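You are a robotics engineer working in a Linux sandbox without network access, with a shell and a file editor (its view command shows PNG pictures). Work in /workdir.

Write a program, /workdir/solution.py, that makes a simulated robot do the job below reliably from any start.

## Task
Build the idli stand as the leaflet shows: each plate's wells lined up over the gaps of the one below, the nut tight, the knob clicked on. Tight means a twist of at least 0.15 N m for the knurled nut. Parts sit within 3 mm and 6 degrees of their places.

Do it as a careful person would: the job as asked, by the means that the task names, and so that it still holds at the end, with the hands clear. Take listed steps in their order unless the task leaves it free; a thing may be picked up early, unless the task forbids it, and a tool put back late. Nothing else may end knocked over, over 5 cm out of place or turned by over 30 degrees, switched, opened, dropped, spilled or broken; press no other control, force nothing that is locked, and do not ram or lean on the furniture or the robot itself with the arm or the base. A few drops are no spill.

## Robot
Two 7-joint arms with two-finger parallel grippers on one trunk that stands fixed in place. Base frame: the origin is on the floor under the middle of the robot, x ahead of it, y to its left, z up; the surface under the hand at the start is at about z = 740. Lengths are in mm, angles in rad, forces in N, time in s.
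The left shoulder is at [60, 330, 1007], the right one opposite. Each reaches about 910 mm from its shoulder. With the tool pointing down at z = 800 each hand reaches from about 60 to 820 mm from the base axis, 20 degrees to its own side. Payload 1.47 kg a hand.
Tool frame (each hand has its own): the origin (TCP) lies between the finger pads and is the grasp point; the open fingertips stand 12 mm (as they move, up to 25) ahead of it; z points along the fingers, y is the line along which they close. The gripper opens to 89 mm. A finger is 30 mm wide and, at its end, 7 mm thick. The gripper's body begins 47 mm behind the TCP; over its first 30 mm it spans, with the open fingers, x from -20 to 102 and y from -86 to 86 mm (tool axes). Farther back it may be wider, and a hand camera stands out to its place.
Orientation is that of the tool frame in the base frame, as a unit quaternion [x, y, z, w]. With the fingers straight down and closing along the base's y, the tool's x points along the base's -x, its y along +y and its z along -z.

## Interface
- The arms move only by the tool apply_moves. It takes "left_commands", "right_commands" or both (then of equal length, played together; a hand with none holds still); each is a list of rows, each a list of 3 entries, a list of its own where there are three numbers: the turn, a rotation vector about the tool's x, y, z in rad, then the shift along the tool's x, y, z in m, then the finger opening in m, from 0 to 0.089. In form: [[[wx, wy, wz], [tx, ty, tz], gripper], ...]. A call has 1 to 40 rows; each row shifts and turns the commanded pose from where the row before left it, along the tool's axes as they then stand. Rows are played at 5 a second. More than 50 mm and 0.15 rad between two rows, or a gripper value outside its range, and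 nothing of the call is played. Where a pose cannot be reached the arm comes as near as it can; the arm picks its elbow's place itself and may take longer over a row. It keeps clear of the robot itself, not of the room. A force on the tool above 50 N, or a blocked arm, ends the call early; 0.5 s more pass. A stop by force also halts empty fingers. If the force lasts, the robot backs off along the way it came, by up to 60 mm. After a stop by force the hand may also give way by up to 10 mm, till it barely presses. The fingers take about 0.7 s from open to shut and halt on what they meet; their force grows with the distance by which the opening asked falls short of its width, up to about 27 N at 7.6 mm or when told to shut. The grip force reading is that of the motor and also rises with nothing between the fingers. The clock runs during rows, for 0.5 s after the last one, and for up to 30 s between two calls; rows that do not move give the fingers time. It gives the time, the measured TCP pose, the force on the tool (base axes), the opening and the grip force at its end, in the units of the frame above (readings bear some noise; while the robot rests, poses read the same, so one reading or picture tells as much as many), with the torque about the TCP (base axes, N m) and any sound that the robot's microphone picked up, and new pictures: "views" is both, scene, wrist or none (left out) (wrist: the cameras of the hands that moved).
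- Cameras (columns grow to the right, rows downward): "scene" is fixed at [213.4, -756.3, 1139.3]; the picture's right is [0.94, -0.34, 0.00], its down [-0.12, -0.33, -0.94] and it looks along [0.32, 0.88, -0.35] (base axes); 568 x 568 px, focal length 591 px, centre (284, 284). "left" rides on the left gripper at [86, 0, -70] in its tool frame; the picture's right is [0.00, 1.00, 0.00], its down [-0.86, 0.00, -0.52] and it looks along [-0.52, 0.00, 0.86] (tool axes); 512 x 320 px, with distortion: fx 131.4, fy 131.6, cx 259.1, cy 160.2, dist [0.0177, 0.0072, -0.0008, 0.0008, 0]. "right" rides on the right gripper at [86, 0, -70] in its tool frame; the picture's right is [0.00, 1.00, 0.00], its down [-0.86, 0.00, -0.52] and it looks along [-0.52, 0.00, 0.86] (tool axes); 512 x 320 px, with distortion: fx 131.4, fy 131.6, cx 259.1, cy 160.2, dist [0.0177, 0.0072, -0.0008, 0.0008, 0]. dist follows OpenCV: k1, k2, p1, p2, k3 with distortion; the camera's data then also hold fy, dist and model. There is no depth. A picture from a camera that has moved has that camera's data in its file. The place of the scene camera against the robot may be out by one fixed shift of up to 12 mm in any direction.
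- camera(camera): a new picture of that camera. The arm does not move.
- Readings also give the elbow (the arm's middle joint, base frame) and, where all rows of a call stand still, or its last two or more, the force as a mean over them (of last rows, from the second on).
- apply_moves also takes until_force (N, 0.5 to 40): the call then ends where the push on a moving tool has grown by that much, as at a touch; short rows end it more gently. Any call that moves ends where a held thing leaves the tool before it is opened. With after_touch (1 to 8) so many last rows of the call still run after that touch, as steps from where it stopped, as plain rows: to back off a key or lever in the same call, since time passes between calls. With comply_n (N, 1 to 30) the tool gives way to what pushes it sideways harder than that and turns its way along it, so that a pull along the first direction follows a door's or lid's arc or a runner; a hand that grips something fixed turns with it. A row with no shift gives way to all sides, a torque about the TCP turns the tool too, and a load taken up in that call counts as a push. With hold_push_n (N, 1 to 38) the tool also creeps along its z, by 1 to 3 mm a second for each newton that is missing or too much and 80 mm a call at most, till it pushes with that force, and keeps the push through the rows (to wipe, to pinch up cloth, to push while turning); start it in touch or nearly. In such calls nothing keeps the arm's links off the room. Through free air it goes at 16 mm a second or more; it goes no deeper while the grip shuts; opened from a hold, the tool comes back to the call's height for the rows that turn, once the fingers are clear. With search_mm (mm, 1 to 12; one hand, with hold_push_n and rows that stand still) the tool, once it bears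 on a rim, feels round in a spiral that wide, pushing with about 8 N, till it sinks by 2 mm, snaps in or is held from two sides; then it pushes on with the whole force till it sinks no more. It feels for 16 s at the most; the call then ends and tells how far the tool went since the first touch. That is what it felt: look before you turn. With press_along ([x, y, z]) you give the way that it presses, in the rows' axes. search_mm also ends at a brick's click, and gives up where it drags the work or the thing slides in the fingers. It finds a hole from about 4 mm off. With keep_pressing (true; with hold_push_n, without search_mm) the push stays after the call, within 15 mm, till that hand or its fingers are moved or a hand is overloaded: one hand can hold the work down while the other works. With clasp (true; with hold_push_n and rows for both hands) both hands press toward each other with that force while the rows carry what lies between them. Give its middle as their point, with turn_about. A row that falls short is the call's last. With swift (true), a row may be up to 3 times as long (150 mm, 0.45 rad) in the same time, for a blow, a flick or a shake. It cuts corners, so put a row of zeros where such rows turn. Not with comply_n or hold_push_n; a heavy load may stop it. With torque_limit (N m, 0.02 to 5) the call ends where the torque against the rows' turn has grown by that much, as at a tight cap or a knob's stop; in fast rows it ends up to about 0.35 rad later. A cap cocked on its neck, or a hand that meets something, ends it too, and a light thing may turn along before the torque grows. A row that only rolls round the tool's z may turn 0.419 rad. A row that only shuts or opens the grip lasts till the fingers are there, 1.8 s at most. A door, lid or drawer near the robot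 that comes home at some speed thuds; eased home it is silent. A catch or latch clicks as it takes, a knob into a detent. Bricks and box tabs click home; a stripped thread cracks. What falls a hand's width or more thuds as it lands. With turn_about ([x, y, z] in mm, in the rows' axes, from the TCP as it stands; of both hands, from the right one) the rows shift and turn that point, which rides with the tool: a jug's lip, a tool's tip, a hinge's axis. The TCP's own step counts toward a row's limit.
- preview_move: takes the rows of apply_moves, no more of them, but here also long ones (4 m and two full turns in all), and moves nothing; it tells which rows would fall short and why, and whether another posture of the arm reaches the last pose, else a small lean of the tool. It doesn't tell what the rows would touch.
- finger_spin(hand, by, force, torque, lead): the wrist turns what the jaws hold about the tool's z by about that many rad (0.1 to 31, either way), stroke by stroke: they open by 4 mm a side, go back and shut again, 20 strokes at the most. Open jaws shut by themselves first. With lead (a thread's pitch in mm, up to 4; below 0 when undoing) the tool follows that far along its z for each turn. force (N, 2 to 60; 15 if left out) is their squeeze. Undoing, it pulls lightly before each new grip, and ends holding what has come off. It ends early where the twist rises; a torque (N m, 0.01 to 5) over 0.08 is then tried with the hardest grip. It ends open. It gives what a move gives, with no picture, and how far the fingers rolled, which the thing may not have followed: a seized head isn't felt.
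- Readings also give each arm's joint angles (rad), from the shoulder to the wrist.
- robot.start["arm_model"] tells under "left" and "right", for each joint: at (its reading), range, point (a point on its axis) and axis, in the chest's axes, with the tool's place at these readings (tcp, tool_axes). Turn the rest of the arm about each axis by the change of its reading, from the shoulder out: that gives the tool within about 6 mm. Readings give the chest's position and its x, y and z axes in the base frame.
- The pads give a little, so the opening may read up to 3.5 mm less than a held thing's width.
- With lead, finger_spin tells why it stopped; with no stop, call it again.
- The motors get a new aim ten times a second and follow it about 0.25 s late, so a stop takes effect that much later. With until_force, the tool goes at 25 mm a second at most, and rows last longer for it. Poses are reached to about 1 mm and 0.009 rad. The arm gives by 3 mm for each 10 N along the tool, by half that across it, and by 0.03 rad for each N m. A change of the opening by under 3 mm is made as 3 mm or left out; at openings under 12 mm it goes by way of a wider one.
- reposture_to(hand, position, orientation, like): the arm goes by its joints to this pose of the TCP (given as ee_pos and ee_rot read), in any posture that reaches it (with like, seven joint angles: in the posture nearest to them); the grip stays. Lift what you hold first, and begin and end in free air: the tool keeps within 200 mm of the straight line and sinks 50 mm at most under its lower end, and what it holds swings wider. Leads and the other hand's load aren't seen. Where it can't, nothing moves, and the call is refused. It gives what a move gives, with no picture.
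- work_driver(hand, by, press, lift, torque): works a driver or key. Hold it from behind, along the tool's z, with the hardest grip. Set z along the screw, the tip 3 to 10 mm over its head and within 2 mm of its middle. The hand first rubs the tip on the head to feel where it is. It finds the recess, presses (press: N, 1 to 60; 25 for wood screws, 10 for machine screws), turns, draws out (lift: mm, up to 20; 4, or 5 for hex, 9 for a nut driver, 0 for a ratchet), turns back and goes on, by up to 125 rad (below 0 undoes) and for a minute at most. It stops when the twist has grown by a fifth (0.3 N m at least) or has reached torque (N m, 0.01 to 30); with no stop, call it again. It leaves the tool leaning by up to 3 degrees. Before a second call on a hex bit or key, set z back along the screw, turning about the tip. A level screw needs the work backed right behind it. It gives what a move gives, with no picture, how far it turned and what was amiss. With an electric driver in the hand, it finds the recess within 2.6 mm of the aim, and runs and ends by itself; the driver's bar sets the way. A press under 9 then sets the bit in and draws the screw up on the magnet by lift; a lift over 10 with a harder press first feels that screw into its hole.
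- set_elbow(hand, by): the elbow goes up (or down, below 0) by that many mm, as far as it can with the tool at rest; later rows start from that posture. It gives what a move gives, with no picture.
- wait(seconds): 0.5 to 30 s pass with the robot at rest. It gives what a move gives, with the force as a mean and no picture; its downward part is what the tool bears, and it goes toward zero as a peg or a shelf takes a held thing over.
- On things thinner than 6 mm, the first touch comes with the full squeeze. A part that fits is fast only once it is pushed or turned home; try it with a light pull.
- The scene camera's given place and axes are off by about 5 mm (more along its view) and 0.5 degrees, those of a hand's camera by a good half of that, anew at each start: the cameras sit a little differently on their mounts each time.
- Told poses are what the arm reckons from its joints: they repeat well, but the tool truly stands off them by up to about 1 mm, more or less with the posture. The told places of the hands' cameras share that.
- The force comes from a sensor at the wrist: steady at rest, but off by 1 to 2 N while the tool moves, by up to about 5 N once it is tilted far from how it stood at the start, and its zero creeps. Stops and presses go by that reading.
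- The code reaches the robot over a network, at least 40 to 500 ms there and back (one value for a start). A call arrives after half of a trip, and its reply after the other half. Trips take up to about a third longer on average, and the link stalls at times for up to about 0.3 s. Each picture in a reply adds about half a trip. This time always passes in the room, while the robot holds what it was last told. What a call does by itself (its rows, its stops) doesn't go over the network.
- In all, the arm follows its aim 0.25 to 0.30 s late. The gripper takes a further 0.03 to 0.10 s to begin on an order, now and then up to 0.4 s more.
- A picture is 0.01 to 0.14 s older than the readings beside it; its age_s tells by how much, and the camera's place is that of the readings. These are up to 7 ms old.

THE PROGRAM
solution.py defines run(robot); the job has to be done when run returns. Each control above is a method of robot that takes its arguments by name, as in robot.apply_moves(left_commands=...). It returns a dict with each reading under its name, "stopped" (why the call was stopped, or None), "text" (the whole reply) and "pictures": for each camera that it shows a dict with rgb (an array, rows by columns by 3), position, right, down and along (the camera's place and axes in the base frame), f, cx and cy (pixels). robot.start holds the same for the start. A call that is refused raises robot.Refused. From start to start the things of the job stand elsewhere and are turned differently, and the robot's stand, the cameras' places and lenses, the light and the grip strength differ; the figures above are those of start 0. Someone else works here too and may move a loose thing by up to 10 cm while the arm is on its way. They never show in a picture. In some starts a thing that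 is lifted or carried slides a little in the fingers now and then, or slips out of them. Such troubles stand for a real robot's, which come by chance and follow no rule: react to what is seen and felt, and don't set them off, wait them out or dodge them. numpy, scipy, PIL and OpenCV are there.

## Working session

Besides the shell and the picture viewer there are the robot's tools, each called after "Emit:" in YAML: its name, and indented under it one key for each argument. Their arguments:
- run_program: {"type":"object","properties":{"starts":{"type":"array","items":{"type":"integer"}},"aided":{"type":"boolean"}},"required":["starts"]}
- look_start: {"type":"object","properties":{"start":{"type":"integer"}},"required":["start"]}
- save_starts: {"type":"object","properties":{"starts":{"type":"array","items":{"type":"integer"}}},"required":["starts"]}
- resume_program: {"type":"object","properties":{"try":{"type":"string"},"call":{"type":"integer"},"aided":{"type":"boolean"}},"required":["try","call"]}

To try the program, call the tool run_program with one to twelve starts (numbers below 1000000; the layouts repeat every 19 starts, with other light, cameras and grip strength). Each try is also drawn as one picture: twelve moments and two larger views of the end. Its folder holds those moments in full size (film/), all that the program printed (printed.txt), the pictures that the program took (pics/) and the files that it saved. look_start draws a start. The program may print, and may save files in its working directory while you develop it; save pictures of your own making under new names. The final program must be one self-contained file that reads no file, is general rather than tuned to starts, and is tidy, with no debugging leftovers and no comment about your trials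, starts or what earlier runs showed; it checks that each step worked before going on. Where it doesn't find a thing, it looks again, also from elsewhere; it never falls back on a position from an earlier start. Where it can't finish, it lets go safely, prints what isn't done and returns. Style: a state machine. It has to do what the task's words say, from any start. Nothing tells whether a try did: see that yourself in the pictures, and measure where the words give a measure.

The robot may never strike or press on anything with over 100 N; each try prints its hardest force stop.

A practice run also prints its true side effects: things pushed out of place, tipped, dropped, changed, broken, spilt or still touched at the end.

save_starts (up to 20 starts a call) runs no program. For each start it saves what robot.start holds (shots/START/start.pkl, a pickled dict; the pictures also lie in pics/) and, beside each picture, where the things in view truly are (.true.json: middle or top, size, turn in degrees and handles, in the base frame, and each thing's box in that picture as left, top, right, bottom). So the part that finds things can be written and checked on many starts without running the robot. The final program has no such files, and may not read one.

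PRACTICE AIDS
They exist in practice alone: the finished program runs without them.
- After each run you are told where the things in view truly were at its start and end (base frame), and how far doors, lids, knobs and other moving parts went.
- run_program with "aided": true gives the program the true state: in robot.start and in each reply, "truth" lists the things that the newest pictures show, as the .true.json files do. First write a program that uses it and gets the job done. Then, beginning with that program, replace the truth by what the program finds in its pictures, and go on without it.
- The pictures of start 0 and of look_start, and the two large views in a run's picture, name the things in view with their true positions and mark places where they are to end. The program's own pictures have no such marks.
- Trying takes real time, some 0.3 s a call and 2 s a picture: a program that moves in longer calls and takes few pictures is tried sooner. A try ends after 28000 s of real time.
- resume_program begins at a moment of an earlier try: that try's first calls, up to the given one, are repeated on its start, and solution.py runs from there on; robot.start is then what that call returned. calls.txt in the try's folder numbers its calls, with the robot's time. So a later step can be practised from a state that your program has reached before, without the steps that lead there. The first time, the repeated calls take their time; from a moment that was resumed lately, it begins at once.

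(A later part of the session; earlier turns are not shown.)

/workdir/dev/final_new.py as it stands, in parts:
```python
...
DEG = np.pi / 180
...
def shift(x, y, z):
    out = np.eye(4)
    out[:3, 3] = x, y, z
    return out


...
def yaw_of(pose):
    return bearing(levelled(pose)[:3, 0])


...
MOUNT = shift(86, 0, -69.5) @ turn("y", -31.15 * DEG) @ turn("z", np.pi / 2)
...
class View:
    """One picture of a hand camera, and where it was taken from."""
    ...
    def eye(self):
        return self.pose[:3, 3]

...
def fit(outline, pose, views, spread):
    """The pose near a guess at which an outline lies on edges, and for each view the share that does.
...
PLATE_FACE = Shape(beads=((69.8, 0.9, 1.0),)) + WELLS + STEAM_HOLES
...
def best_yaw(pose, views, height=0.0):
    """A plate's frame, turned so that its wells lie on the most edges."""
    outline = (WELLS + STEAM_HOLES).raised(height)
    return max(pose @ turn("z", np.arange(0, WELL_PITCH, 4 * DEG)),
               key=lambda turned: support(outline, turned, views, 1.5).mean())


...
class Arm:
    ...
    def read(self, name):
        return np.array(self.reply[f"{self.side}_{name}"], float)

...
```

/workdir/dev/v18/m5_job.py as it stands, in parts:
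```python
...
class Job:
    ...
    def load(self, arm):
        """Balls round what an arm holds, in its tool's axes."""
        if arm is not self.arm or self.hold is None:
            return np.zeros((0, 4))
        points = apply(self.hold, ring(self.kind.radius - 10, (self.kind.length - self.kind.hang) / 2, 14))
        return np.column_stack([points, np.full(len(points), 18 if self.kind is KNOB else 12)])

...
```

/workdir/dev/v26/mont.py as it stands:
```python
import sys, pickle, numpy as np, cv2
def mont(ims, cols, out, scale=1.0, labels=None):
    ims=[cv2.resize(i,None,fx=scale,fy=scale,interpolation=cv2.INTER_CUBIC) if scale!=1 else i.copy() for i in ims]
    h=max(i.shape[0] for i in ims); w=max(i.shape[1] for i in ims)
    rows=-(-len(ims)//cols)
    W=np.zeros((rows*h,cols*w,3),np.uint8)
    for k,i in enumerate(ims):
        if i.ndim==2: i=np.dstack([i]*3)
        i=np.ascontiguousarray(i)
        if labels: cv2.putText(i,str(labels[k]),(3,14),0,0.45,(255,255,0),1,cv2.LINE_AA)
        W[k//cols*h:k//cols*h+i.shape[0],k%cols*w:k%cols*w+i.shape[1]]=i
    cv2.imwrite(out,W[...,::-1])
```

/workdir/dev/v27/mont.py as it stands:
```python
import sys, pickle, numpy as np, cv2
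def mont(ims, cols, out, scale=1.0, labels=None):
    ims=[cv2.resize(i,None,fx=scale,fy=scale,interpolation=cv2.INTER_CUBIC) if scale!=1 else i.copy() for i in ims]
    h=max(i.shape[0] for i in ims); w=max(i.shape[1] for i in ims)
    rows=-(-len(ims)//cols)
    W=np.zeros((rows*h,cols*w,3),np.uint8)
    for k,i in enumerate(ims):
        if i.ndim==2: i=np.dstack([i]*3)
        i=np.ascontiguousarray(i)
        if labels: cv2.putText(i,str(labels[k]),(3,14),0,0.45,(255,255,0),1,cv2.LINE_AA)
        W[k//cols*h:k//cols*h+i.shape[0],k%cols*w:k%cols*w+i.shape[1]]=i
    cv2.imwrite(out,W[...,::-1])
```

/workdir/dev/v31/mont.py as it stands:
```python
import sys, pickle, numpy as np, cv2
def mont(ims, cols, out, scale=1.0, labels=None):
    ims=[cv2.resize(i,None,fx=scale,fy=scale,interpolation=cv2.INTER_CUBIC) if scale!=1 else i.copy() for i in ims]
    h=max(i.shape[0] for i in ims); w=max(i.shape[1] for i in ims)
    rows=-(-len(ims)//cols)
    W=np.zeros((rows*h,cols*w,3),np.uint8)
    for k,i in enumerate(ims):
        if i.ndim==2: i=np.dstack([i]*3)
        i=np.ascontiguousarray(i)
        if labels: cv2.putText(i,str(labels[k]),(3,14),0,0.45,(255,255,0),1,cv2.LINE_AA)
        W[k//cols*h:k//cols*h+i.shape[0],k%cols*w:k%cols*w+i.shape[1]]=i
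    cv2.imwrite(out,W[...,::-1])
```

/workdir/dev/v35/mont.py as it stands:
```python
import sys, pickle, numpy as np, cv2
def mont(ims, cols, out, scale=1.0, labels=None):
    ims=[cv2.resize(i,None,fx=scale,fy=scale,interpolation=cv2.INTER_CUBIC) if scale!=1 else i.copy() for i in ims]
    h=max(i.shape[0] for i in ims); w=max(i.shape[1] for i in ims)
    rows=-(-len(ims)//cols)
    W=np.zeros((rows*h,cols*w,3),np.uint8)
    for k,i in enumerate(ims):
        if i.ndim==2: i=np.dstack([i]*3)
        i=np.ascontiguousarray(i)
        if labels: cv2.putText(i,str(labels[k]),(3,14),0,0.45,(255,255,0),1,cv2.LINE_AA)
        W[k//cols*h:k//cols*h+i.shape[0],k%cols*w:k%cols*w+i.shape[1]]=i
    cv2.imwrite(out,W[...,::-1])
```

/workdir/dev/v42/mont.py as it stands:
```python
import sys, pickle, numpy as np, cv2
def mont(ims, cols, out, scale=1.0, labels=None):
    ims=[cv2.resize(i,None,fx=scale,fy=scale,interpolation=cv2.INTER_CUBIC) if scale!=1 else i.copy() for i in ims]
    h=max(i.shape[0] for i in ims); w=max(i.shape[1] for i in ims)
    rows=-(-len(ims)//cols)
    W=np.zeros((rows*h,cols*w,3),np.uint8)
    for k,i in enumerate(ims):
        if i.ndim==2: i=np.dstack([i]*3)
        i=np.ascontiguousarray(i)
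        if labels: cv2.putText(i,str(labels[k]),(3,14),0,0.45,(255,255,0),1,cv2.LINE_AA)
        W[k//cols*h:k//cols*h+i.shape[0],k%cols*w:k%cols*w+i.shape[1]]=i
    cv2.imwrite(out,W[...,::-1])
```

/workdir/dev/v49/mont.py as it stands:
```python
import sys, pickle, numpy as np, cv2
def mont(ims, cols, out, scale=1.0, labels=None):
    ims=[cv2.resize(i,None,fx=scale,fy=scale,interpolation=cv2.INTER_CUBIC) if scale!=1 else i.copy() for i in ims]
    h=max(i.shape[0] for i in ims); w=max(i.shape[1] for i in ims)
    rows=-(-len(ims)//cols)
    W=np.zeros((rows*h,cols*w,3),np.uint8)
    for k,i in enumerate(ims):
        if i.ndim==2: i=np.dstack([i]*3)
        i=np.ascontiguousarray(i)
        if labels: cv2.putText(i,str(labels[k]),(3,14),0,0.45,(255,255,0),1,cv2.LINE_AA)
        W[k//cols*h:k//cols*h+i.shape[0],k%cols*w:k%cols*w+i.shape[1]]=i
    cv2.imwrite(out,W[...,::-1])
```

Emit:
run_program:
  starts: [221,222,223,224,225,226,227,228,229,230,231,233]
  aided: false

```text
start 221: the program ran to its end; ended at 1311 s after 468 calls; force stops 0; side effects: none; picture: runs/049_start221/film.png
truly, at the start (base frame, mm): idli stand foot middle [515.0, 114.0, 832.0], turned -75.0 degrees; idli plate middle [393.0, 461.0, 759.0], turned 100.0 degrees; brass spacer middle [577.0, 520.0, 755.0], turned 30.0 degrees; idli plate middle [346.0, 203.0, 756.0], turned 100.0 degrees; brass spacer middle [553.0, 233.0, 755.0], turned 161.0 degrees; idli plate middle [547.0, 375.0, 759.0], turned 130.0 degrees; brass spacer middle [595.0, 250.0, 759.0], turned 90.0 degrees; idli plate middle [393.0, -69.0, 759.0], turned -170.0 degrees; brass spacer middle [535.0, -30.0, 759.0], turned 90.0 degrees; idli plate middle [393.0, -241.0, 759.0], turned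 115.0 degrees; brass spacer middle [535.0, -280.0, 759.0], turned 90.0 degrees; drip hood middle [547.0, -155.0, 759.0], turned 90.0 degrees; knurled nut middle [595.0, -30.0, 755.0], turned 90.0 degrees; black lifting knob middle [595.0, -280.0, 764.0], turned 90.0 degrees; hood board middle [470.0, -155.0, 749.0], turned -90.0 degrees; plate board middle [470.0, 375.0, 749.0], turned -90.0 degrees
truly, at the end (base frame, mm): idli stand foot middle [517.0, 114.0, 832.0], turned -76.0 degrees; idli plate middle [518.0, 114.0, 862.0], turned 70.0 degrees; idli plate middle [517.0, 114.0, 791.0], turned 132.0 degrees; idli plate middle [517.0, 115.0, 815.0], turned 71.0 degrees; idli plate middle [518.0, 114.0, 767.0], turned -166.0 degrees; idli plate middle [518.0, 113.0, 838.0], turned 131.0 degrees; drip hood middle [517.0, 113.0, 886.0], turned 104.0 degrees; knurled nut middle [517.0, 114.0, 902.0], turned -18.0 degrees; black lifting knob middle [517.0, 114.0, 928.0], turned 90.0 degrees; plate board middle [470.0, 375.0, 749.0], turned -90.0 degrees; folded orange t-shirt middle [485.0, -694.0, 771.0], turned -89.0 degrees; folded white t-shirt middle [495.0, -690.0, 750.0], turned -91.0 degrees; red napkin middle [627.0, 677.0, 755.0], its own corners [[659.0, 710.0, 741.0], [709.0, 660.0, 741.0], [672.0, 599.0, 741.0], [536.0, 752.0, 741.0]], 32% lying open
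The idli stand is built.

start 222: the program ran to its end; ended at 1525 s after 574 calls; force stops 0; side effects: none; picture: runs/049_start222/film.png
truly, at the start (base frame, mm): idli stand foot middle [661.0, 201.0, 832.0], turned -88.0 degrees; idli plate middle [543.0, 561.0, 759.0], turned 100.0 degrees; brass spacer middle [668.0, 634.0, 755.0], turned 157.0 degrees; idli plate middle [478.0, 227.0, 750.0], turned -77.0 degrees; brass spacer middle [688.0, 332.0, 755.0], turned -84.0 degrees; idli plate middle [697.0, 475.0, 759.0], turned 130.0 degrees; brass spacer middle [744.0, 335.0, 758.0], turned 173.0 degrees; idli plate middle [527.0, 29.0, 759.0], turned -170.0 degrees; brass spacer middle [668.0, 69.0, 759.0], turned 90.0 degrees; idli plate middle [528.0, -143.0, 759.0], turned 115.0 degrees; brass spacer middle [652.0, -184.0, 755.0], turned -10.0 degrees; drip hood middle [681.0, -56.0, 759.0], turned 90.0 degrees; knurled nut middle [728.0, 70.0, 755.0], turned 90.0 degrees; black lifting knob middle [789.0, -165.0, 755.0], turned -84.0 degrees; hood board middle [604.0, -56.0, 749.0], turned -90.0 degrees
truly, at the end (base frame, mm): idli stand foot middle [663.0, 202.0, 832.0], turned -89.0 degrees; idli plate middle [663.0, 202.0, 863.0], turned 27.0 degrees; idli plate middle [663.0, 202.0, 767.0], turned -91.0 degrees; idli plate middle [663.0, 202.0, 839.0], turned 87.0 degrees; idli plate middle [664.0, 201.0, 791.0], turned -152.0 degrees; idli plate middle [663.0, 202.0, 815.0], turned 148.0 degrees; drip hood middle [663.0, 202.0, 886.0], turned 80.0 degrees; knurled nut middle [663.0, 202.0, 902.0], turned 41.0 degrees; plate board middle [620.0, 475.0, 749.0], turned -90.0 degrees; folded orange t-shirt middle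 [635.0, -594.0, 771.0], turned -89.0 degrees; folded white t-shirt middle [645.0, -590.0, 750.0], turned -91.0 degrees
approach: the hood is not where it was seen
The idli stand is built.

start 223: the program ran to its end; ended at 1443 s after 615 calls; force stops 0; side effects: none; picture: runs/049_start223/film.png
truly, at the start (base frame, mm): idli stand foot middle [643.0, 165.0, 832.0], turned -88.0 degrees; idli plate middle [490.0, 574.0, 759.0], turned -80.0 degrees; brass spacer middle [633.0, 583.0, 755.0], turned -17.0 degrees; idli plate middle [543.0, 339.0, 759.0], turned 165.0 degrees; brass spacer middle [687.0, 282.0, 755.0], turned 118.0 degrees; idli plate middle [697.0, 425.0, 759.0], turned 130.0 degrees; brass spacer middle [745.0, 300.0, 759.0], turned 90.0 degrees; idli plate middle [528.0, -20.0, 759.0], turned -169.0 degrees; brass spacer middle [670.0, 20.0, 759.0], turned 91.0 degrees; idli plate middle [530.0, -192.0, 759.0], turned 116.0 degrees; brass spacer middle [672.0, -230.0, 759.0], turned 91.0 degrees; drip hood middle [683.0, -105.0, 759.0], turned 91.0 degrees; knurled nut middle [730.0, 21.0, 755.0], turned 91.0 degrees; black lifting knob middle [798.0, -215.0, 755.0], turned -180.0 degrees; hood board middle [606.0, -105.0, 749.0], turned -89.0 degrees; plate board middle [620.0, 425.0, 749.0], turned -90.0 degrees
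truly, at the end (base frame, mm): idli stand foot middle [643.0, 164.0, 832.0], turned -90.0 degrees; idli plate middle [643.0, 164.0, 862.0], turned -66.0 degrees; idli plate middle [643.0, 163.0, 767.0], turned 178.0 degrees; drip hood middle [642.0, 164.0, 886.0], turned 102.0 degrees; knurled nut middle [643.0, 164.0, 902.0], turned -25.0 degrees; black lifting knob middle [643.0, 164.0, 928.0], turned -165.0 degrees; plate board middle [620.0, 425.0, 749.0], turned -90.0 degrees; folded orange t-shirt middle [635.0, -644.0, 771.0], turned -89.0 degrees; folded white t-shirt middle [645.0, -640.0, 750.0], turned -91.0 degrees
approach: the plate is not where it was seen
carry: the spacer has left the fingers
The idli stand is built.

start 224: the program ran to its end; ended at 1238 s after 507 calls; force stops 0; side effects: none; picture: runs/049_start224/film.png
truly, at the start (base frame, mm): idli stand foot middle [460.0, 210.0, 832.0], turned -90.0 degrees; idli plate middle [343.0, 561.0, 759.0], turned 100.0 degrees; brass spacer middle [558.0, 608.0, 755.0], turned -128.0 degrees; idli plate middle [277.0, 218.0, 750.0], turned -109.0 degrees; brass spacer middle [464.0, 333.0, 755.0], turned -32.0 degrees; idli plate middle [497.0, 475.0, 759.0], turned 130.0 degrees; brass spacer middle [545.0, 350.0, 759.0], turned 90.0 degrees; idli plate middle [344.0, 25.0, 759.0], turned -171.0 degrees; brass spacer middle [670.0, -56.0, 746.0], turned 143.0 degrees; idli plate middle [340.0, -147.0, 759.0], turned 114.0 degrees; brass spacer middle [481.0, -189.0, 759.0], turned 89.0 degrees; drip hood middle [496.0, -65.0, 759.0], turned 89.0 degrees; knurled nut middle [547.0, 59.0, 755.0], turned 89.0 degrees; black lifting knob middle [541.0, -191.0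, 764.0], turned 89.0 degrees; hood board middle [419.0, -63.0, 749.0], turned -91.0 degrees; plate board middle [420.0, 475.0, 749.0], turned -90.0 degrees
truly, at the end (base frame, mm): idli stand foot middle [460.0, 210.0, 832.0], turned -94.0 degrees; idli plate middle [461.0, 210.0, 838.0], turned 68.0 degrees; idli plate middle [461.0, 210.0, 767.0], turned -109.0 degrees; idli plate middle [461.0, 210.0, 815.0], turned 129.0 degrees; idli plate middle [461.0, 210.0, 791.0], turned -170.0 degrees; idli plate middle [460.0, 210.0, 862.0], turned 128.0 degrees; drip hood middle [460.0, 210.0, 886.0], turned 77.0 degrees; knurled nut middle [460.0, 210.0, 902.0], turned -5.0 degrees; black lifting knob middle [460.0, 210.0, 928.0], turned 119.0 degrees; folded orange t-shirt middle [435.0, -595.0, 771.0], turned -89.0 degrees; plate board middle [420.0, 475.0, 749.0], turned -90.0 degrees; folded white t-shirt middle [445.0, -591.0, 750.0], turned -91.0 degrees
grasp: the fingers missed the nut
The idli stand is built.

start 225: the program ran to its end; ended at 1384 s after 525 calls; force stops 0; side effects: none; picture: runs/049_start225/film.png
truly, at the start (base frame, mm): idli stand foot middle [523.0, 111.0, 832.0], turned -174.0 degrees; idli plate middle [385.0, 427.0, 759.0], turned -25.0 degrees; brass spacer middle [591.0, 552.0, 749.0], turned 21.0 degrees; idli plate middle [347.0, 209.0, 755.0], turned -1.0 degrees; brass spacer middle [562.0, 318.0, 755.0], turned 10.0 degrees; idli plate middle [637.0, 424.0, 757.0], turned 4.0 degrees; brass spacer middle [517.0, 295.0, 755.0], turned -122.0 degrees; idli plate middle [393.0, -69.0, 759.0], turned -170.0 degrees; brass spacer middle [535.0, -30.0, 759.0], turned 90.0 degrees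; idli plate middle [380.0, -253.0, 759.0], turned 94.0 degrees; brass spacer middle [535.0, -280.0, 759.0], turned 90.0 degrees; drip hood middle [547.0, -155.0, 759.0], turned 90.0 degrees; knurled nut middle [702.0, -222.0, 746.0], turned -59.0 degrees; black lifting knob middle [595.0, -280.0, 764.0], turned 90.0 degrees; hood board middle [470.0, -155.0, 749.0], turned -90.0 degrees; plate board middle [470.0, 375.0, 749.0], turned -90.0 degrees
truly, at the end (base frame, mm): idli stand foot middle [524.0, 112.0, 832.0], turned -176.0 degrees; idli plate middle [524.0, 111.0, 839.0], turned -3.0 degrees; brass spacer middle [524.0, 112.0, 879.0], turned 64.0 degrees; idli plate middle [525.0, 112.0, 791.0], turned -3.0 degrees; idli plate middle [524.0, 112.0, 863.0], turned -64.0 degrees; idli plate middle [524.0, 112.0, 767.0], turned 178.0 degrees; idli plate middle [525.0, 112.0, 815.0], turned 57.0 degrees; drip hood middle [524.0, 112.0, 886.0], turned 79.0 degrees; knurled nut middle [524.0, 112.0, 902.0], turned -128.0 degrees; black lifting knob middle [524.0, 112.0, 928.0], turned 90.0 degrees; plate board middle [470.0, 375.0, 749.0], turned -90.0 degrees; folded orange t-shirt middle [485.0, -694.0, 771.0], turned -89.0 degrees; folded white t-shirt middle [495.0, -690.0, 750.0], turned -91.0 degrees; red napkin middle [627.0, 677.0, 755.0], its own corners [[659.0, 710.0, 741.0], [709.0, 660.0, 741.0], [672.0, 599.0, 741.0], [536.0, 752.0, 741.0]], 32% lying open
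approach: the plate is not where it was seen
grasp: the hood has left the fingers
The idli stand is built.

start 226: the program ran to its end; ended at 1638 s after 713 calls; force stops 0; side effects: none; picture: runs/049_start226/film.png
truly, at the start (base frame, mm): idli stand foot middle [433.0, 112.0, 832.0], turned -10.0 degrees; idli plate middle [343.0, 461.0, 759.0], turned 100.0 degrees; brass spacer middle [548.0, 556.0, 749.0], turned -168.0 degrees; idli plate middle [313.0, 289.0, 759.0], turned 0.0 degrees; brass spacer middle [485.0, 250.0, 759.0], turned 90.0 degrees; idli plate middle [517.0, 421.0, 759.0], turned 174.0 degrees; brass spacer middle [545.0, 250.0, 759.0], turned 90.0 degrees; idli plate middle [343.0, -69.0, 759.0], turned -170.0 degrees; brass spacer middle [485.0, -30.0, 759.0], turned 90.0 degrees; idli plate middle [343.0, -241.0, 759.0], turned 115.0 degrees; brass spacer middle [484.0, -263.0, 757.0], turned 153.0 degrees; drip hood middle [497.0, -155.0, 759.0], turned 90.0 degrees; knurled nut middle [717.0, -166.0, 746.0], turned 91.0 degrees; black lifting knob middle [545.0, -280.0, 764.0], turned 90.0 degrees; plate board middle [420.0, 375.0, 749.0], turned -90.0 degrees; hood board middle [420.0, -155.0, 749.0], turned -90.0 degrees
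truly, at the end (base frame, mm): idli stand foot middle [435.0, 111.0, 832.0], turned -13.0 degrees; idli plate middle [434.0, 111.0, 838.0], turned 132.0 degrees; idli plate middle [435.0, 112.0, 815.0], turned 72.0 degrees; idli plate middle [435.0, 111.0, 862.0], turned -168.0 degrees; idli plate middle [435.0, 111.0, 767.0], turned -167.0 degrees; idli plate middle [434.0, 112.0, 791.0], turned 12.0 degrees; drip hood middle [435.0, 111.0, 886.0], turned 91.0 degrees; knurled nut middle [435.0, 111.0, 902.0], turned -29.0 degrees; black lifting knob middle [435.0, 111.0, 928.0], turned 92.0 degrees; plate board middle [420.0, 375.0, 749.0], turned -90.0 degrees; folded orange t-shirt middle [435.0, -695.0, 771.0], turned -89.0 degrees; folded white t-shirt middle [445.0, -690.0, 750.0], turned -91.0 degrees; red napkin middle [577.0, 677.0, 755.0], its own corners [[609.0, 710.0, 741.0], [659.0, 660.0, 741.0], [622.0, 599.0, 741.0], [486.0, 752.0, 741.0]], 32% lying open; hood board middle [420.0, -155.0, 749.0], turned -90.0 degrees
carry: the spacer has left the fingers
carry: the hood has left the fingers
approach: the nut is not where it was seen
carry: the nut has left the fingers
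The idli stand is built.

start 227: the program ran to its end; ended at 1202 s after 468 calls; force stops 0; side effects: none; picture: runs/049_start227/film.png
truly, at the start (base frame, mm): idli stand foot middle [489.0, 4.0, 832.0], turned 106.0 degrees; idli plate middle [341.0, 424.0, 757.0], turned 89.0 degrees; brass spacer middle [574.0, 407.0, 755.0], turned 27.0 degrees; idli plate middle [393.0, 189.0, 759.0], turned 165.0 degrees; brass spacer middle [535.0, 150.0, 759.0], turned 90.0 degrees; idli plate middle [547.0, 275.0, 759.0], turned 130.0 degrees; brass spacer middle [577.0, 148.0, 755.0], turned -137.0 degrees; idli plate middle [393.0, -169.0, 759.0], turned -170.0 degrees; brass spacer middle [535.0, -130.0, 759.0], turned 90.0 degrees; idli plate middle [393.0, -341.0, 759.0], turned 115.0 degrees; brass spacer middle [549.0, -369.0, 755.0], turned 92.0 degrees; drip hood middle [547.0, -255.0, 759.0], turned 90.0 degrees; knurled nut middle [595.0, -130.0, 755.0], turned 90.0 degrees; black lifting knob middle [595.0, -380.0, 764.0], turned 90.0 degrees; hood board middle [470.0, -255.0, 749.0], turned -90.0 degrees; plate board middle [470.0, 275.0, 749.0], turned -90.0 degrees
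truly, at the end (base frame, mm): idli stand foot middle [488.0, 4.0, 832.0], turned 102.0 degrees; idli plate middle [488.0, 5.0, 863.0], turned 54.0 degrees; idli plate middle [488.0, 4.0, 791.0], turned 115.0 degrees; idli plate middle [487.0, 5.0, 839.0], turned 114.0 degrees; idli plate middle [488.0, 4.0, 767.0], turned 176.0 degrees; idli plate middle [487.0, 5.0, 815.0], turned 174.0 degrees; brass spacer middle [488.0, 5.0, 879.0], turned 169.0 degrees; drip hood middle [488.0, 5.0, 886.0], turned 89.0 degrees; knurled nut middle [488.0, 4.0, 902.0], turned -41.0 degrees; black lifting knob middle [488.0, 4.0, 928.0], turned 90.0 degrees; plate board middle [470.0, 275.0, 749.0], turned -90.0 degrees; hood board middle [470.0, -255.0, 749.0], turned -90.0 degrees; red napkin middle [628.0, 577.0, 755.0], its own corners [[659.0, 610.0, 741.0], [709.0, 560.0, 741.0], [672.0, 499.0, 741.0], [536.0, 652.0, 741.0]], 32% lying open; folded orange t-shirt middle [485.0, -794.0, 771.0], turned -89.0 degrees; folded white t-shirt middle [495.0, -790.0, 750.0], turned -91.0 degrees
The idli stand is built.

start 228: the program ran to its end; ended at 1279 s after 501 calls; force stops 0; side effects: none; picture: runs/049_start228/film.png
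truly, at the start (base frame, mm): idli stand foot middle [568.0, 110.0, 832.0], turned -73.0 degrees; idli plate middle [443.0, 461.0, 759.0], turned 100.0 degrees; brass spacer middle [636.0, 512.0, 755.0], turned 145.0 degrees; idli plate middle [443.0, 289.0, 759.0], turned 165.0 degrees; brass spacer middle [585.0, 250.0, 759.0], turned 90.0 degrees; idli plate middle [597.0, 375.0, 759.0], turned 130.0 degrees; brass spacer middle [645.0, 250.0, 759.0], turned 90.0 degrees; idli plate middle [443.0, -69.0, 759.0], turned -170.0 degrees; brass spacer middle [585.0, -30.0, 759.0], turned 90.0 degrees; idli plate middle [443.0, -241.0, 759.0], turned 115.0 degrees; brass spacer middle [565.0, -286.0, 755.0], turned -50.0 degrees; drip hood middle [597.0, -155.0, 759.0], turned 90.0 degrees; knurled nut middle [645.0, -30.0, 755.0], turned 90.0 degrees; black lifting knob middle [645.0, -280.0, 764.0], turned 90.0 degrees; hood board middle [520.0, -155.0, 749.0], turned -90.0 degrees; plate board middle [520.0, 375.0, 749.0], turned -90.0 degrees
truly, at the end (base frame, mm): idli stand foot middle [569.0, 112.0, 832.0], turned -75.0 degrees; idli plate middle [570.0, 112.0, 839.0], turned 100.0 degrees; idli plate middle [569.0, 113.0, 767.0], turned 163.0 degrees; idli plate middle [570.0, 112.0, 815.0], turned 42.0 degrees; idli plate middle [570.0, 112.0, 791.0], turned -138.0 degrees; idli plate middle [569.0, 112.0, 862.0], turned 159.0 degrees; drip hood middle [569.0, 112.0, 886.0], turned 80.0 degrees; knurled nut middle [569.0, 112.0, 902.0], turned -4.0 degrees; plate board middle [520.0, 375.0, 749.0], turned -90.0 degrees; folded orange t-shirt middle [535.0, -695.0, 771.0], turned -89.0 degrees; folded white t-shirt middle [545.0, -691.0, 750.0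], turned -91.0 degrees
The idli stand is built.

start 229: the program ran to its end; ended at 1472 s after 544 calls; force stops 0; side effects: none; picture: runs/049_start229/film.png
truly, at the start (base frame, mm): idli stand foot middle [482.0, 54.0, 832.0], turned -116.0 degrees; idli plate middle [393.0, 411.0, 759.0], turned 100.0 degrees; brass spacer middle [500.0, 459.0, 755.0], turned 169.0 degrees; idli plate middle [393.0, 239.0, 759.0], turned 165.0 degrees; brass spacer middle [535.0, 200.0, 759.0], turned 90.0 degrees; idli plate middle [547.0, 325.0, 759.0], turned 130.0 degrees; brass spacer middle [595.0, 200.0, 759.0], turned 90.0 degrees; idli plate middle [376.0, -124.0, 759.0], turned -170.0 degrees; brass spacer middle [517.0, -84.0, 759.0], turned 90.0 degrees; idli plate middle [377.0, -296.0, 759.0], turned 115.0 degrees; brass spacer middle [519.0, -334.0, 759.0], turned 90.0 degrees; drip hood middle [530.0, -209.0, 759.0], turned 90.0 degrees; knurled nut middle [577.0, -83.0, 755.0], turned 90.0 degrees; black lifting knob middle [579.0, -333.0, 764.0], turned 90.0 degrees; hood board middle [453.0, -209.0, 749.0], turned -90.0 degrees; plate board middle [470.0, 325.0, 749.0], turned -90.0 degrees
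truly, at the end (base frame, mm): idli stand foot middle [483.0, 54.0, 832.0], turned -120.0 degrees; idli plate middle [482.0, 53.0, 838.0], turned 10.0 degrees; idli plate middle [483.0, 54.0, 791.0], turned 131.0 degrees; idli plate middle [483.0, 54.0, 815.0], turned 70.0 degrees; idli plate middle [482.0, 54.0, 767.0], turned -167.0 degrees; idli plate middle [482.0, 54.0, 862.0], turned -170.0 degrees; drip hood middle [482.0, 54.0, 886.0], turned 92.0 degrees; knurled nut middle [483.0, 54.0, 902.0], turned -66.0 degrees; black lifting knob middle [483.0, 54.0, 928.0], turned 90.0 degrees; plate board middle [470.0, 325.0, 749.0], turned -90.0 degrees; folded orange t-shirt middle [485.0, -744.0, 771.0], turned -89.0 degrees; folded white t-shirt middle [495.0, -740.0, 750.0], turned -91.0 degrees; red napkin middle [627.0, 627.0, 755.0], its own corners [[659.0, 660.0, 741.0], [709.0, 610.0, 741.0], [672.0, 549.0, 741.0], [536.0, 702.0, 741.0]], 32% lying open; hood board middle [453.0, -209.0, 749.0], turned -90.0 degrees
carry: the nut has left the fingers
The idli stand is built.

start 230: the program ran to its end; ended at 2098 s after 837 calls; force stops 0; side effects: none; picture: runs/049_start230/film.png
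truly, at the start (base frame, mm): idli stand foot middle [589.0, 219.0, 832.0], turned -81.0 degrees; idli plate middle [493.0, 561.0, 759.0], turned 100.0 degrees; brass spacer middle [714.0, 605.0, 755.0], turned -167.0 degrees; idli plate middle [493.0, 389.0, 759.0], turned 165.0 degrees; brass spacer middle [658.0, 346.0, 755.0], turned 154.0 degrees; idli plate middle [647.0, 475.0, 759.0], turned 130.0 degrees; brass spacer middle [695.0, 350.0, 759.0], turned 90.0 degrees; idli plate middle [493.0, 31.0, 759.0], turned -170.0 degrees; brass spacer middle [635.0, 70.0, 759.0], turned 90.0 degrees; idli plate middle [493.0, -141.0, 759.0], turned 115.0 degrees; brass spacer middle [660.0, -163.0, 755.0], turned 66.0 degrees; drip hood middle [647.0, -55.0, 759.0], turned 90.0 degrees; knurled nut middle [695.0, 70.0, 755.0], turned 90.0 degrees; black lifting knob middle [718.0, -178.0, 764.0], turned -13.0 degrees; hood board middle [570.0, -55.0, 749.0], turned -90.0 degrees; plate board middle [570.0, 475.0, 749.0], turned -90.0 degrees
truly, at the end (base frame, mm): idli stand foot middle [590.0, 215.0, 832.0], turned -96.0 degrees; idli plate middle [590.0, 215.0, 839.0], turned -1.0 degrees; idli plate middle [590.0, 214.0, 791.0], turned 119.0 degrees; idli plate middle [590.0, 215.0, 815.0], turned 59.0 degrees; idli plate middle [590.0, 216.0, 767.0], turned 180.0 degrees; idli plate middle [590.0, 215.0, 863.0], turned 179.0 degrees; drip hood middle [590.0, 215.0, 886.0], turned 82.0 degrees; knurled nut middle [590.0, 215.0, 902.0], turned -5.0 degrees; black lifting knob middle [590.0, 215.0, 928.0], turned -13.0 degrees; plate board middle [570.0, 475.0, 749.0], turned -90.0 degrees; folded orange t-shirt middle [585.0, -595.0, 771.0], turned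 -89.0 degrees; folded white t-shirt middle [595.0, -591.0, 750.0], turned -91.0 degrees
grasp: the plate has left the fingers
grasp: the plate has left the fingers
carry: the plate has left the fingers
regrip: the plate is not on the rod
carry: the top plate has turned out of line
The idli stand is built.

start 231: the program ran to its end; ended at 1485 s after 581 calls; force stops 0; side effects: none; picture: runs/049_start231/film.png
truly, at the start (base frame, mm): idli stand foot middle [633.0, 64.0, 832.0], turned 90.0 degrees; idli plate middle [543.0, 411.0, 759.0], turned 100.0 degrees; brass spacer middle [714.0, 465.0, 755.0], turned -105.0 degrees; idli plate middle [543.0, 239.0, 759.0], turned 165.0 degrees; brass spacer middle [690.0, 184.0, 757.0], turned 35.0 degrees; idli plate middle [697.0, 325.0, 759.0], turned 130.0 degrees; brass spacer middle [745.0, 200.0, 759.0], turned 90.0 degrees; idli plate middle [542.0, -124.0, 759.0], turned -170.0 degrees; brass spacer middle [881.0, -223.0, 746.0], turned -89.0 degrees; idli plate middle [543.0, -296.0, 759.0], turned 115.0 degrees; brass spacer middle [683.0, -317.0, 755.0], turned -149.0 degrees; drip hood middle [697.0, -210.0, 759.0], turned 90.0 degrees; knurled nut middle [744.0, -85.0, 755.0], turned 90.0 degrees; black lifting knob middle [745.0, -335.0, 764.0], turned 90.0 degrees; plate board middle [620.0, 325.0, 749.0], turned -90.0 degrees; hood board middle [620.0, -210.0, 749.0], turned -90.0 degrees
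truly, at the end (base frame, mm): idli stand foot middle [635.0, 63.0, 832.0], turned 87.0 degrees; idli plate middle [635.0, 63.0, 814.0], turned 38.0 degrees; idli plate middle [635.0, 63.0, 767.0], turned 160.0 degrees; idli plate middle [635.0, 62.0, 838.0], turned 98.0 degrees; idli plate middle [635.0, 63.0, 791.0], turned -141.0 degrees; idli plate middle [635.0, 63.0, 862.0], turned 157.0 degrees; drip hood middle [635.0, 62.0, 886.0], turned 78.0 degrees; knurled nut middle [635.0, 63.0, 902.0], turned -41.0 degrees; plate board middle [620.0, 325.0, 749.0], turned -90.0 degrees
The idli stand is built.

start 233: the program ran to its end; ended at 1194 s after 460 calls; force stops 0; side effects: none; picture: runs/049_start233/film.png
truly, at the start (base frame, mm): idli stand foot middle [433.0, 101.0, 832.0], turned -86.0 degrees; idli plate middle [355.0, 547.0, 756.0], turned 40.0 degrees; brass spacer middle [501.0, 537.0, 755.0], turned 1.0 degrees; idli plate middle [343.0, 289.0, 759.0], turned 165.0 degrees; brass spacer middle [492.0, 334.0, 755.0], turned 105.0 degrees; idli plate middle [604.0, 441.0, 756.0], turned -87.0 degrees; brass spacer middle [477.0, 237.0, 758.0], turned 111.0 degrees; idli plate middle [343.0, -69.0, 759.0], turned -170.0 degrees; brass spacer middle [485.0, -30.0, 759.0], turned 90.0 degrees; idli plate middle [343.0, -241.0, 759.0], turned 115.0 degrees; brass spacer middle [596.0, -218.0, 746.0], turned 75.0 degrees; drip hood middle [497.0, -155.0, 759.0], turned 90.0 degrees; knurled nut middle [560.0, -27.0, 755.0], turned -142.0 degrees; black lifting knob middle [545.0, -280.0, 764.0], turned 90.0 degrees; hood board middle [420.0, -155.0, 749.0], turned -90.0 degrees; plate board middle [420.0, 375.0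, 749.0], turned -90.0 degrees
truly, at the end (base frame, mm): idli stand foot middle [433.0, 100.0, 832.0], turned -87.0 degrees; idli plate middle [433.0, 100.0, 863.0], turned 75.0 degrees; idli plate middle [433.0, 101.0, 791.0], turned 134.0 degrees; idli plate middle [433.0, 100.0, 839.0], turned -105.0 degrees; idli plate middle [433.0, 100.0, 767.0], turned -165.0 degrees; idli plate middle [434.0, 100.0, 815.0], turned 74.0 degrees; drip hood middle [433.0, 100.0, 887.0], turned 82.0 degrees; knurled nut middle [433.0, 100.0, 902.0], turned 164.0 degrees; black lifting knob middle [433.0, 100.0, 928.0], turned 135.0 degrees; plate board middle [420.0, 375.0, 749.0], turned -90.0 degrees; folded orange t-shirt middle [435.0, -695.0, 771.0], turned -89.0 degrees; folded white t-shirt middle [445.0, -690.0, 750.0], turned -91.0 degrees; red napkin middle [577.0, 677.0, 755.0], its own corners [[609.0, 710.0, 741.0], [659.0, 660.0, 741.0], [622.0, 599.0, 741.0], [486.0, 752.0, 741.0]], 32% lying open; hood board middle [420.0, -155.0, 749.0], turned -90.0 degrees
The idli stand is built.
```

```bash
cd /workdir/dev; python3 - <<'E'
import sys; sys.path.insert(0,'.')
import cv2, json, os, numpy as np
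from mont import mont
yaws={221:[-166,132,71,131,70],222:[-91,-152,148,87,27],224:[-109,-170,129,68,128],225:[178,-3,57,-3,-64],226:[-167,12,72,132,-168],227:[176,115,174,114,54],228:[163,-138,42,100,159],229:[-167,131,70,10,-170],230:[180,119,59,-1,179],231:[160,-141,38,98,157],233:[-165,134,74,-105,75]}
print({s:[int(d%120-60) for d in np.diff(y)] for s,y in yaws.items()})
xy={222:(663,202),228:(569,112),231:(635,63),229:(483,54),230:(590,215),223:(643,164)}
def crop(d,f,P,size):
    j=json.load(open(d+f[:-3]+'json')); p=np.array(P,float)-j['position']; z=p@j['along']; x=j['cx']+j['f']*(p@j['right'])/z; y=j['cy']+j['f']*(p@j['down'])/z
    return cv2.getRectSubPix(np.ascontiguousarray(cv2.imread(d+f)[...,::-1]),size,(x,y)),np.linalg.norm(p),j
ims=[];lab=[]
for s in (222,228,231,229,230):
    d=f'/workdir/runs/049_start{s}/pics/'
    f=sorted((f for f in os.listdir(d) if f.endswith('png')),key=lambda f:int(f.split('_')[0]))[-1]
    ims.append(cv2.resize(crop(d,f,(*xy[s],918),(70,70))[0][::-1,::-1],(280,280),interpolation=cv2.INTER_CUBIC)); lab.append(f'{s} {f[:-4]}')
d='/workdir/runs/049_start223/pics/'
fs=sorted((f for f in os.listdir(d) if f.endswith('png')),key=lambda f:int(f.split('_')[0]))
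for f in fs:
    im,dist,j=crop(d,f,(*xy[223],830),(150,150))
    if dist<260: print(f[:-4],np.round(j['position']),end='; ')
mont(ims,5,'o_knob.png',1,lab)
E
```

```text
{221: [-2, -1, 0, -1], 222: [-1, 0, -1, 0], 224: [-1, -1, -1, 0], 225: [-1, 0, 0, -1], 226: [-1, 0, 0, 0], 227: [-1, -1, 0, 0], 228: [-1, 0, -2, -1], 229: [-2, -1, 0, 0], 230: [-1, 0, 0, 0], 231: [-1, -1, 0, -1], 233: [-1, 0, 1, 0]}
045_right [602.  59. 993.]; 057_right [601.  58. 801.]; 060_right [588.  23. 849.]; 065_right [602. -80. 864.]; 068_right [640. -89. 816.]; 075_right [639. -89. 840.]; 078_right [613.  55. 990.]; 091_right [603.  19. 858.]; 108_right [615.  55. 994.]; 119_right [615.  53. 825.]; 121_right [606.  18. 873.]; 136_left [696. 405. 864.]; 137_left [619. 385. 864.]; 138_left [659. 393. 815.]; 144_left [659. 393. 839.]; 146_left [650. 366. 991.]; 147_left [613. 276. 991.]; 159_left [606. 308. 884.]; 175_left [600. 265. 997.]; 190_left [601. 269. 857.]; 192_left [587. 303. 905.]; 198_left [654. 380. 869.]; 199_left [690. 399. 819.]; 205_left [690. 399. 843.]; 207_left [686. 363. 991.]; 208_left [588. 265. 991.]; 230_left [569. 293. 908.]; 237_left [600. 355. 877.]; 238_left [665. 310. 878.]; 239_left [633. 333. 824.]; 295_left [509. 323. 871.]; 296_left [580. 284. 871.]; 297_left [543. 306. 825.]; 302_left [544. 305. 849.]; 304_left [574. 233. 992.]; 306_left [573.  75. 992.]; 319_left [574.  75. 896.]; 326_left [574.  76. 875.]; 328_left [551.  48. 922.]; 410_right [612.  55. 992.]; 425_right [613.  57. 882.]; 431_right [603.  24. 930.]; 455_left [584. 268. 996.]; 462_left [589. 265. 934.]; 470_left [590. 265. 903.]; 472_left [572. 297. 950.]; 486_left [565. 246. 990.]; 497_left [538. 271. 955.]; 505_left [569. -59. 870.]; 515_left [536. 134. 993.]; 545_left [534. 136. 924.]; 547_left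 [498. 127. 972.]; 557_right [637. -59. 864.]; 559_right [671. -77. 813.]; 564_right [671. -77. 838.]; 567_right [586.  67. 991.]; 582_right [565.  36. 986.]; 593_left [ 650.  124. 1077.]; 594_left [ 715.  142. 1026.]; 653_right [ 585.   66. 1008.]; 668_right [ 565.   35. 1015.]; 
```

View /workdir/dev/o_knob.png

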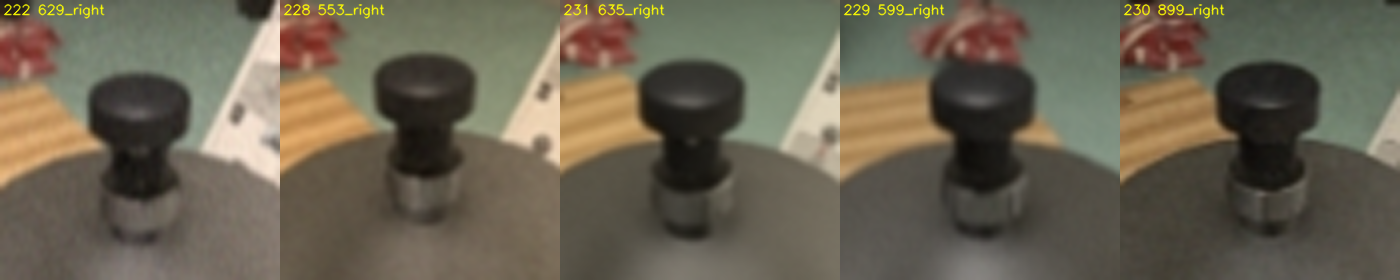

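View /workdir/runs/049_start223/film.png

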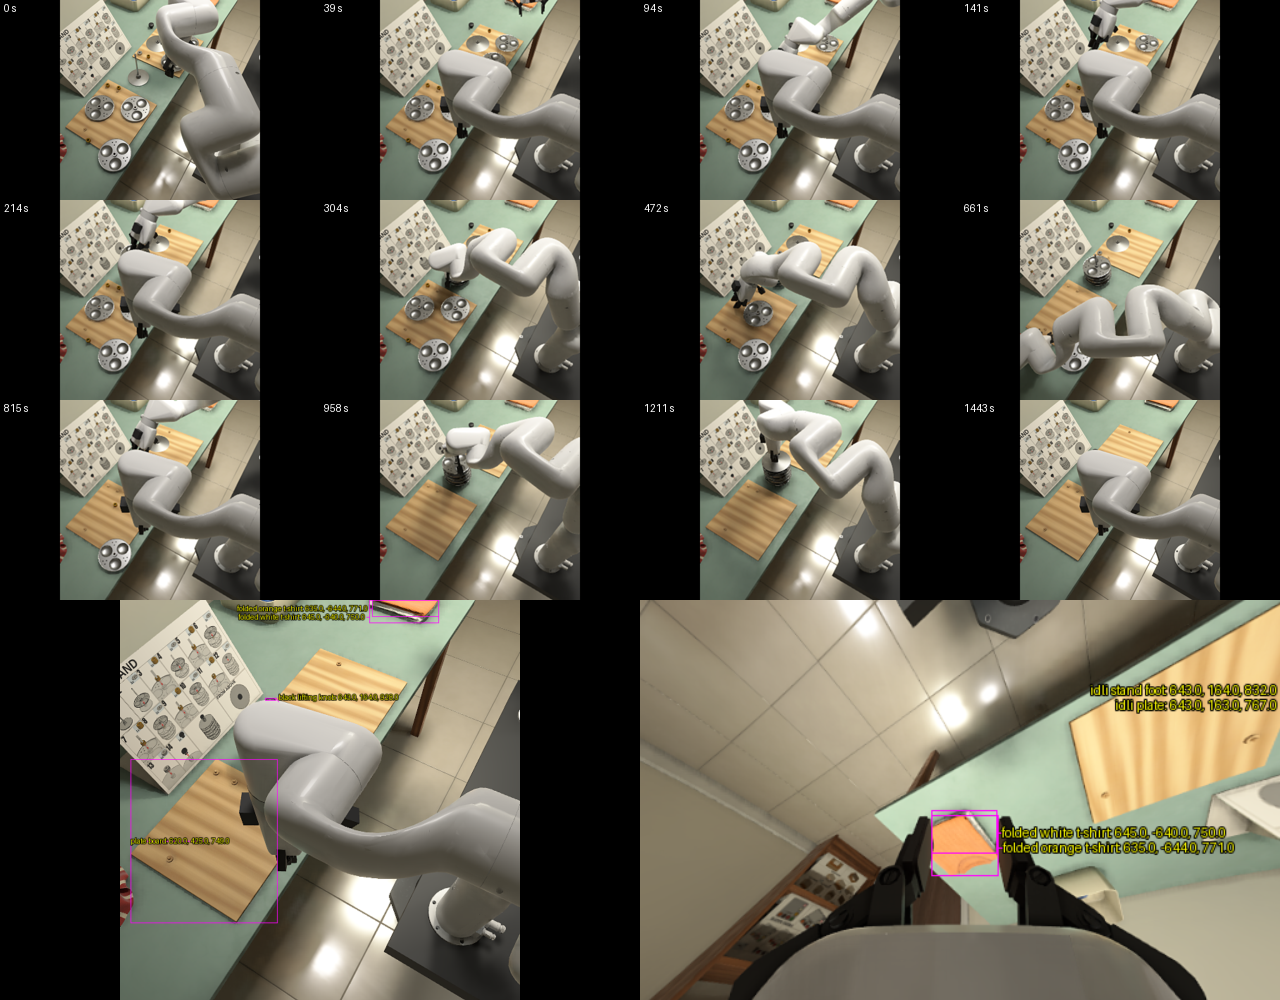

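```bash
cd /workdir/dev; export OMP_NUM_THREADS=1; python3 - <<'E'
import json, cv2, numpy as np
exec(open('/workdir/solution.py').read())
d='/workdir/runs/049_start223/pics/'
for f,n in (('091_right',0),('175_left',1),('230_left',2),('410_right',3),('497_left',4)):
    j=json.load(open(d+f+'.json')); j['rgb']=cv2.imread(d+f+'.png')[...,::-1]
    cam=np.eye(4); cam[:3,:3]=Rotation.from_matrix(np.transpose([j[a] for a in('right','down','along')])).as_matrix(); cam[:3,3]=j['position']
    v=View(j,cam@np.linalg.inv(MOUNT),MOUNT,34)
    pose=best_yaw(shift(643,164,766+24*n),[v]); pose,s=fit(PLATE_FACE,pose,[v],[3,3,2,0,0,0.05]); pose,s=fit(PLATE_FACE,best_yaw(pose,[v]),[v],[2,2,2,0,0,0.04])
    print(f,'plate',n+1,'yaw mod 120: %.1f'%(yaw_of(pose)/DEG%120),pose[:3,3].round(1),s.round(2))
E
cmp ../solution.py final_new.py && echo unchanged
```

```text
091_right plate 1 yaw mod 120: 30.3 [641.6 162.7 762.4] [0.59]
175_left plate 2 yaw mod 120: 90.6 [640. 165. 790.] [0.72]
230_left plate 3 yaw mod 120: 30.0 [640.1 167.2 813.4] [0.59]
410_right plate 4 yaw mod 120: 90.6 [641.2 164.5 834.3] [0.6]
497_left plate 5 yaw mod 120: 29.5 [640.6 165.3 861.4] [0.57]
unchanged
```

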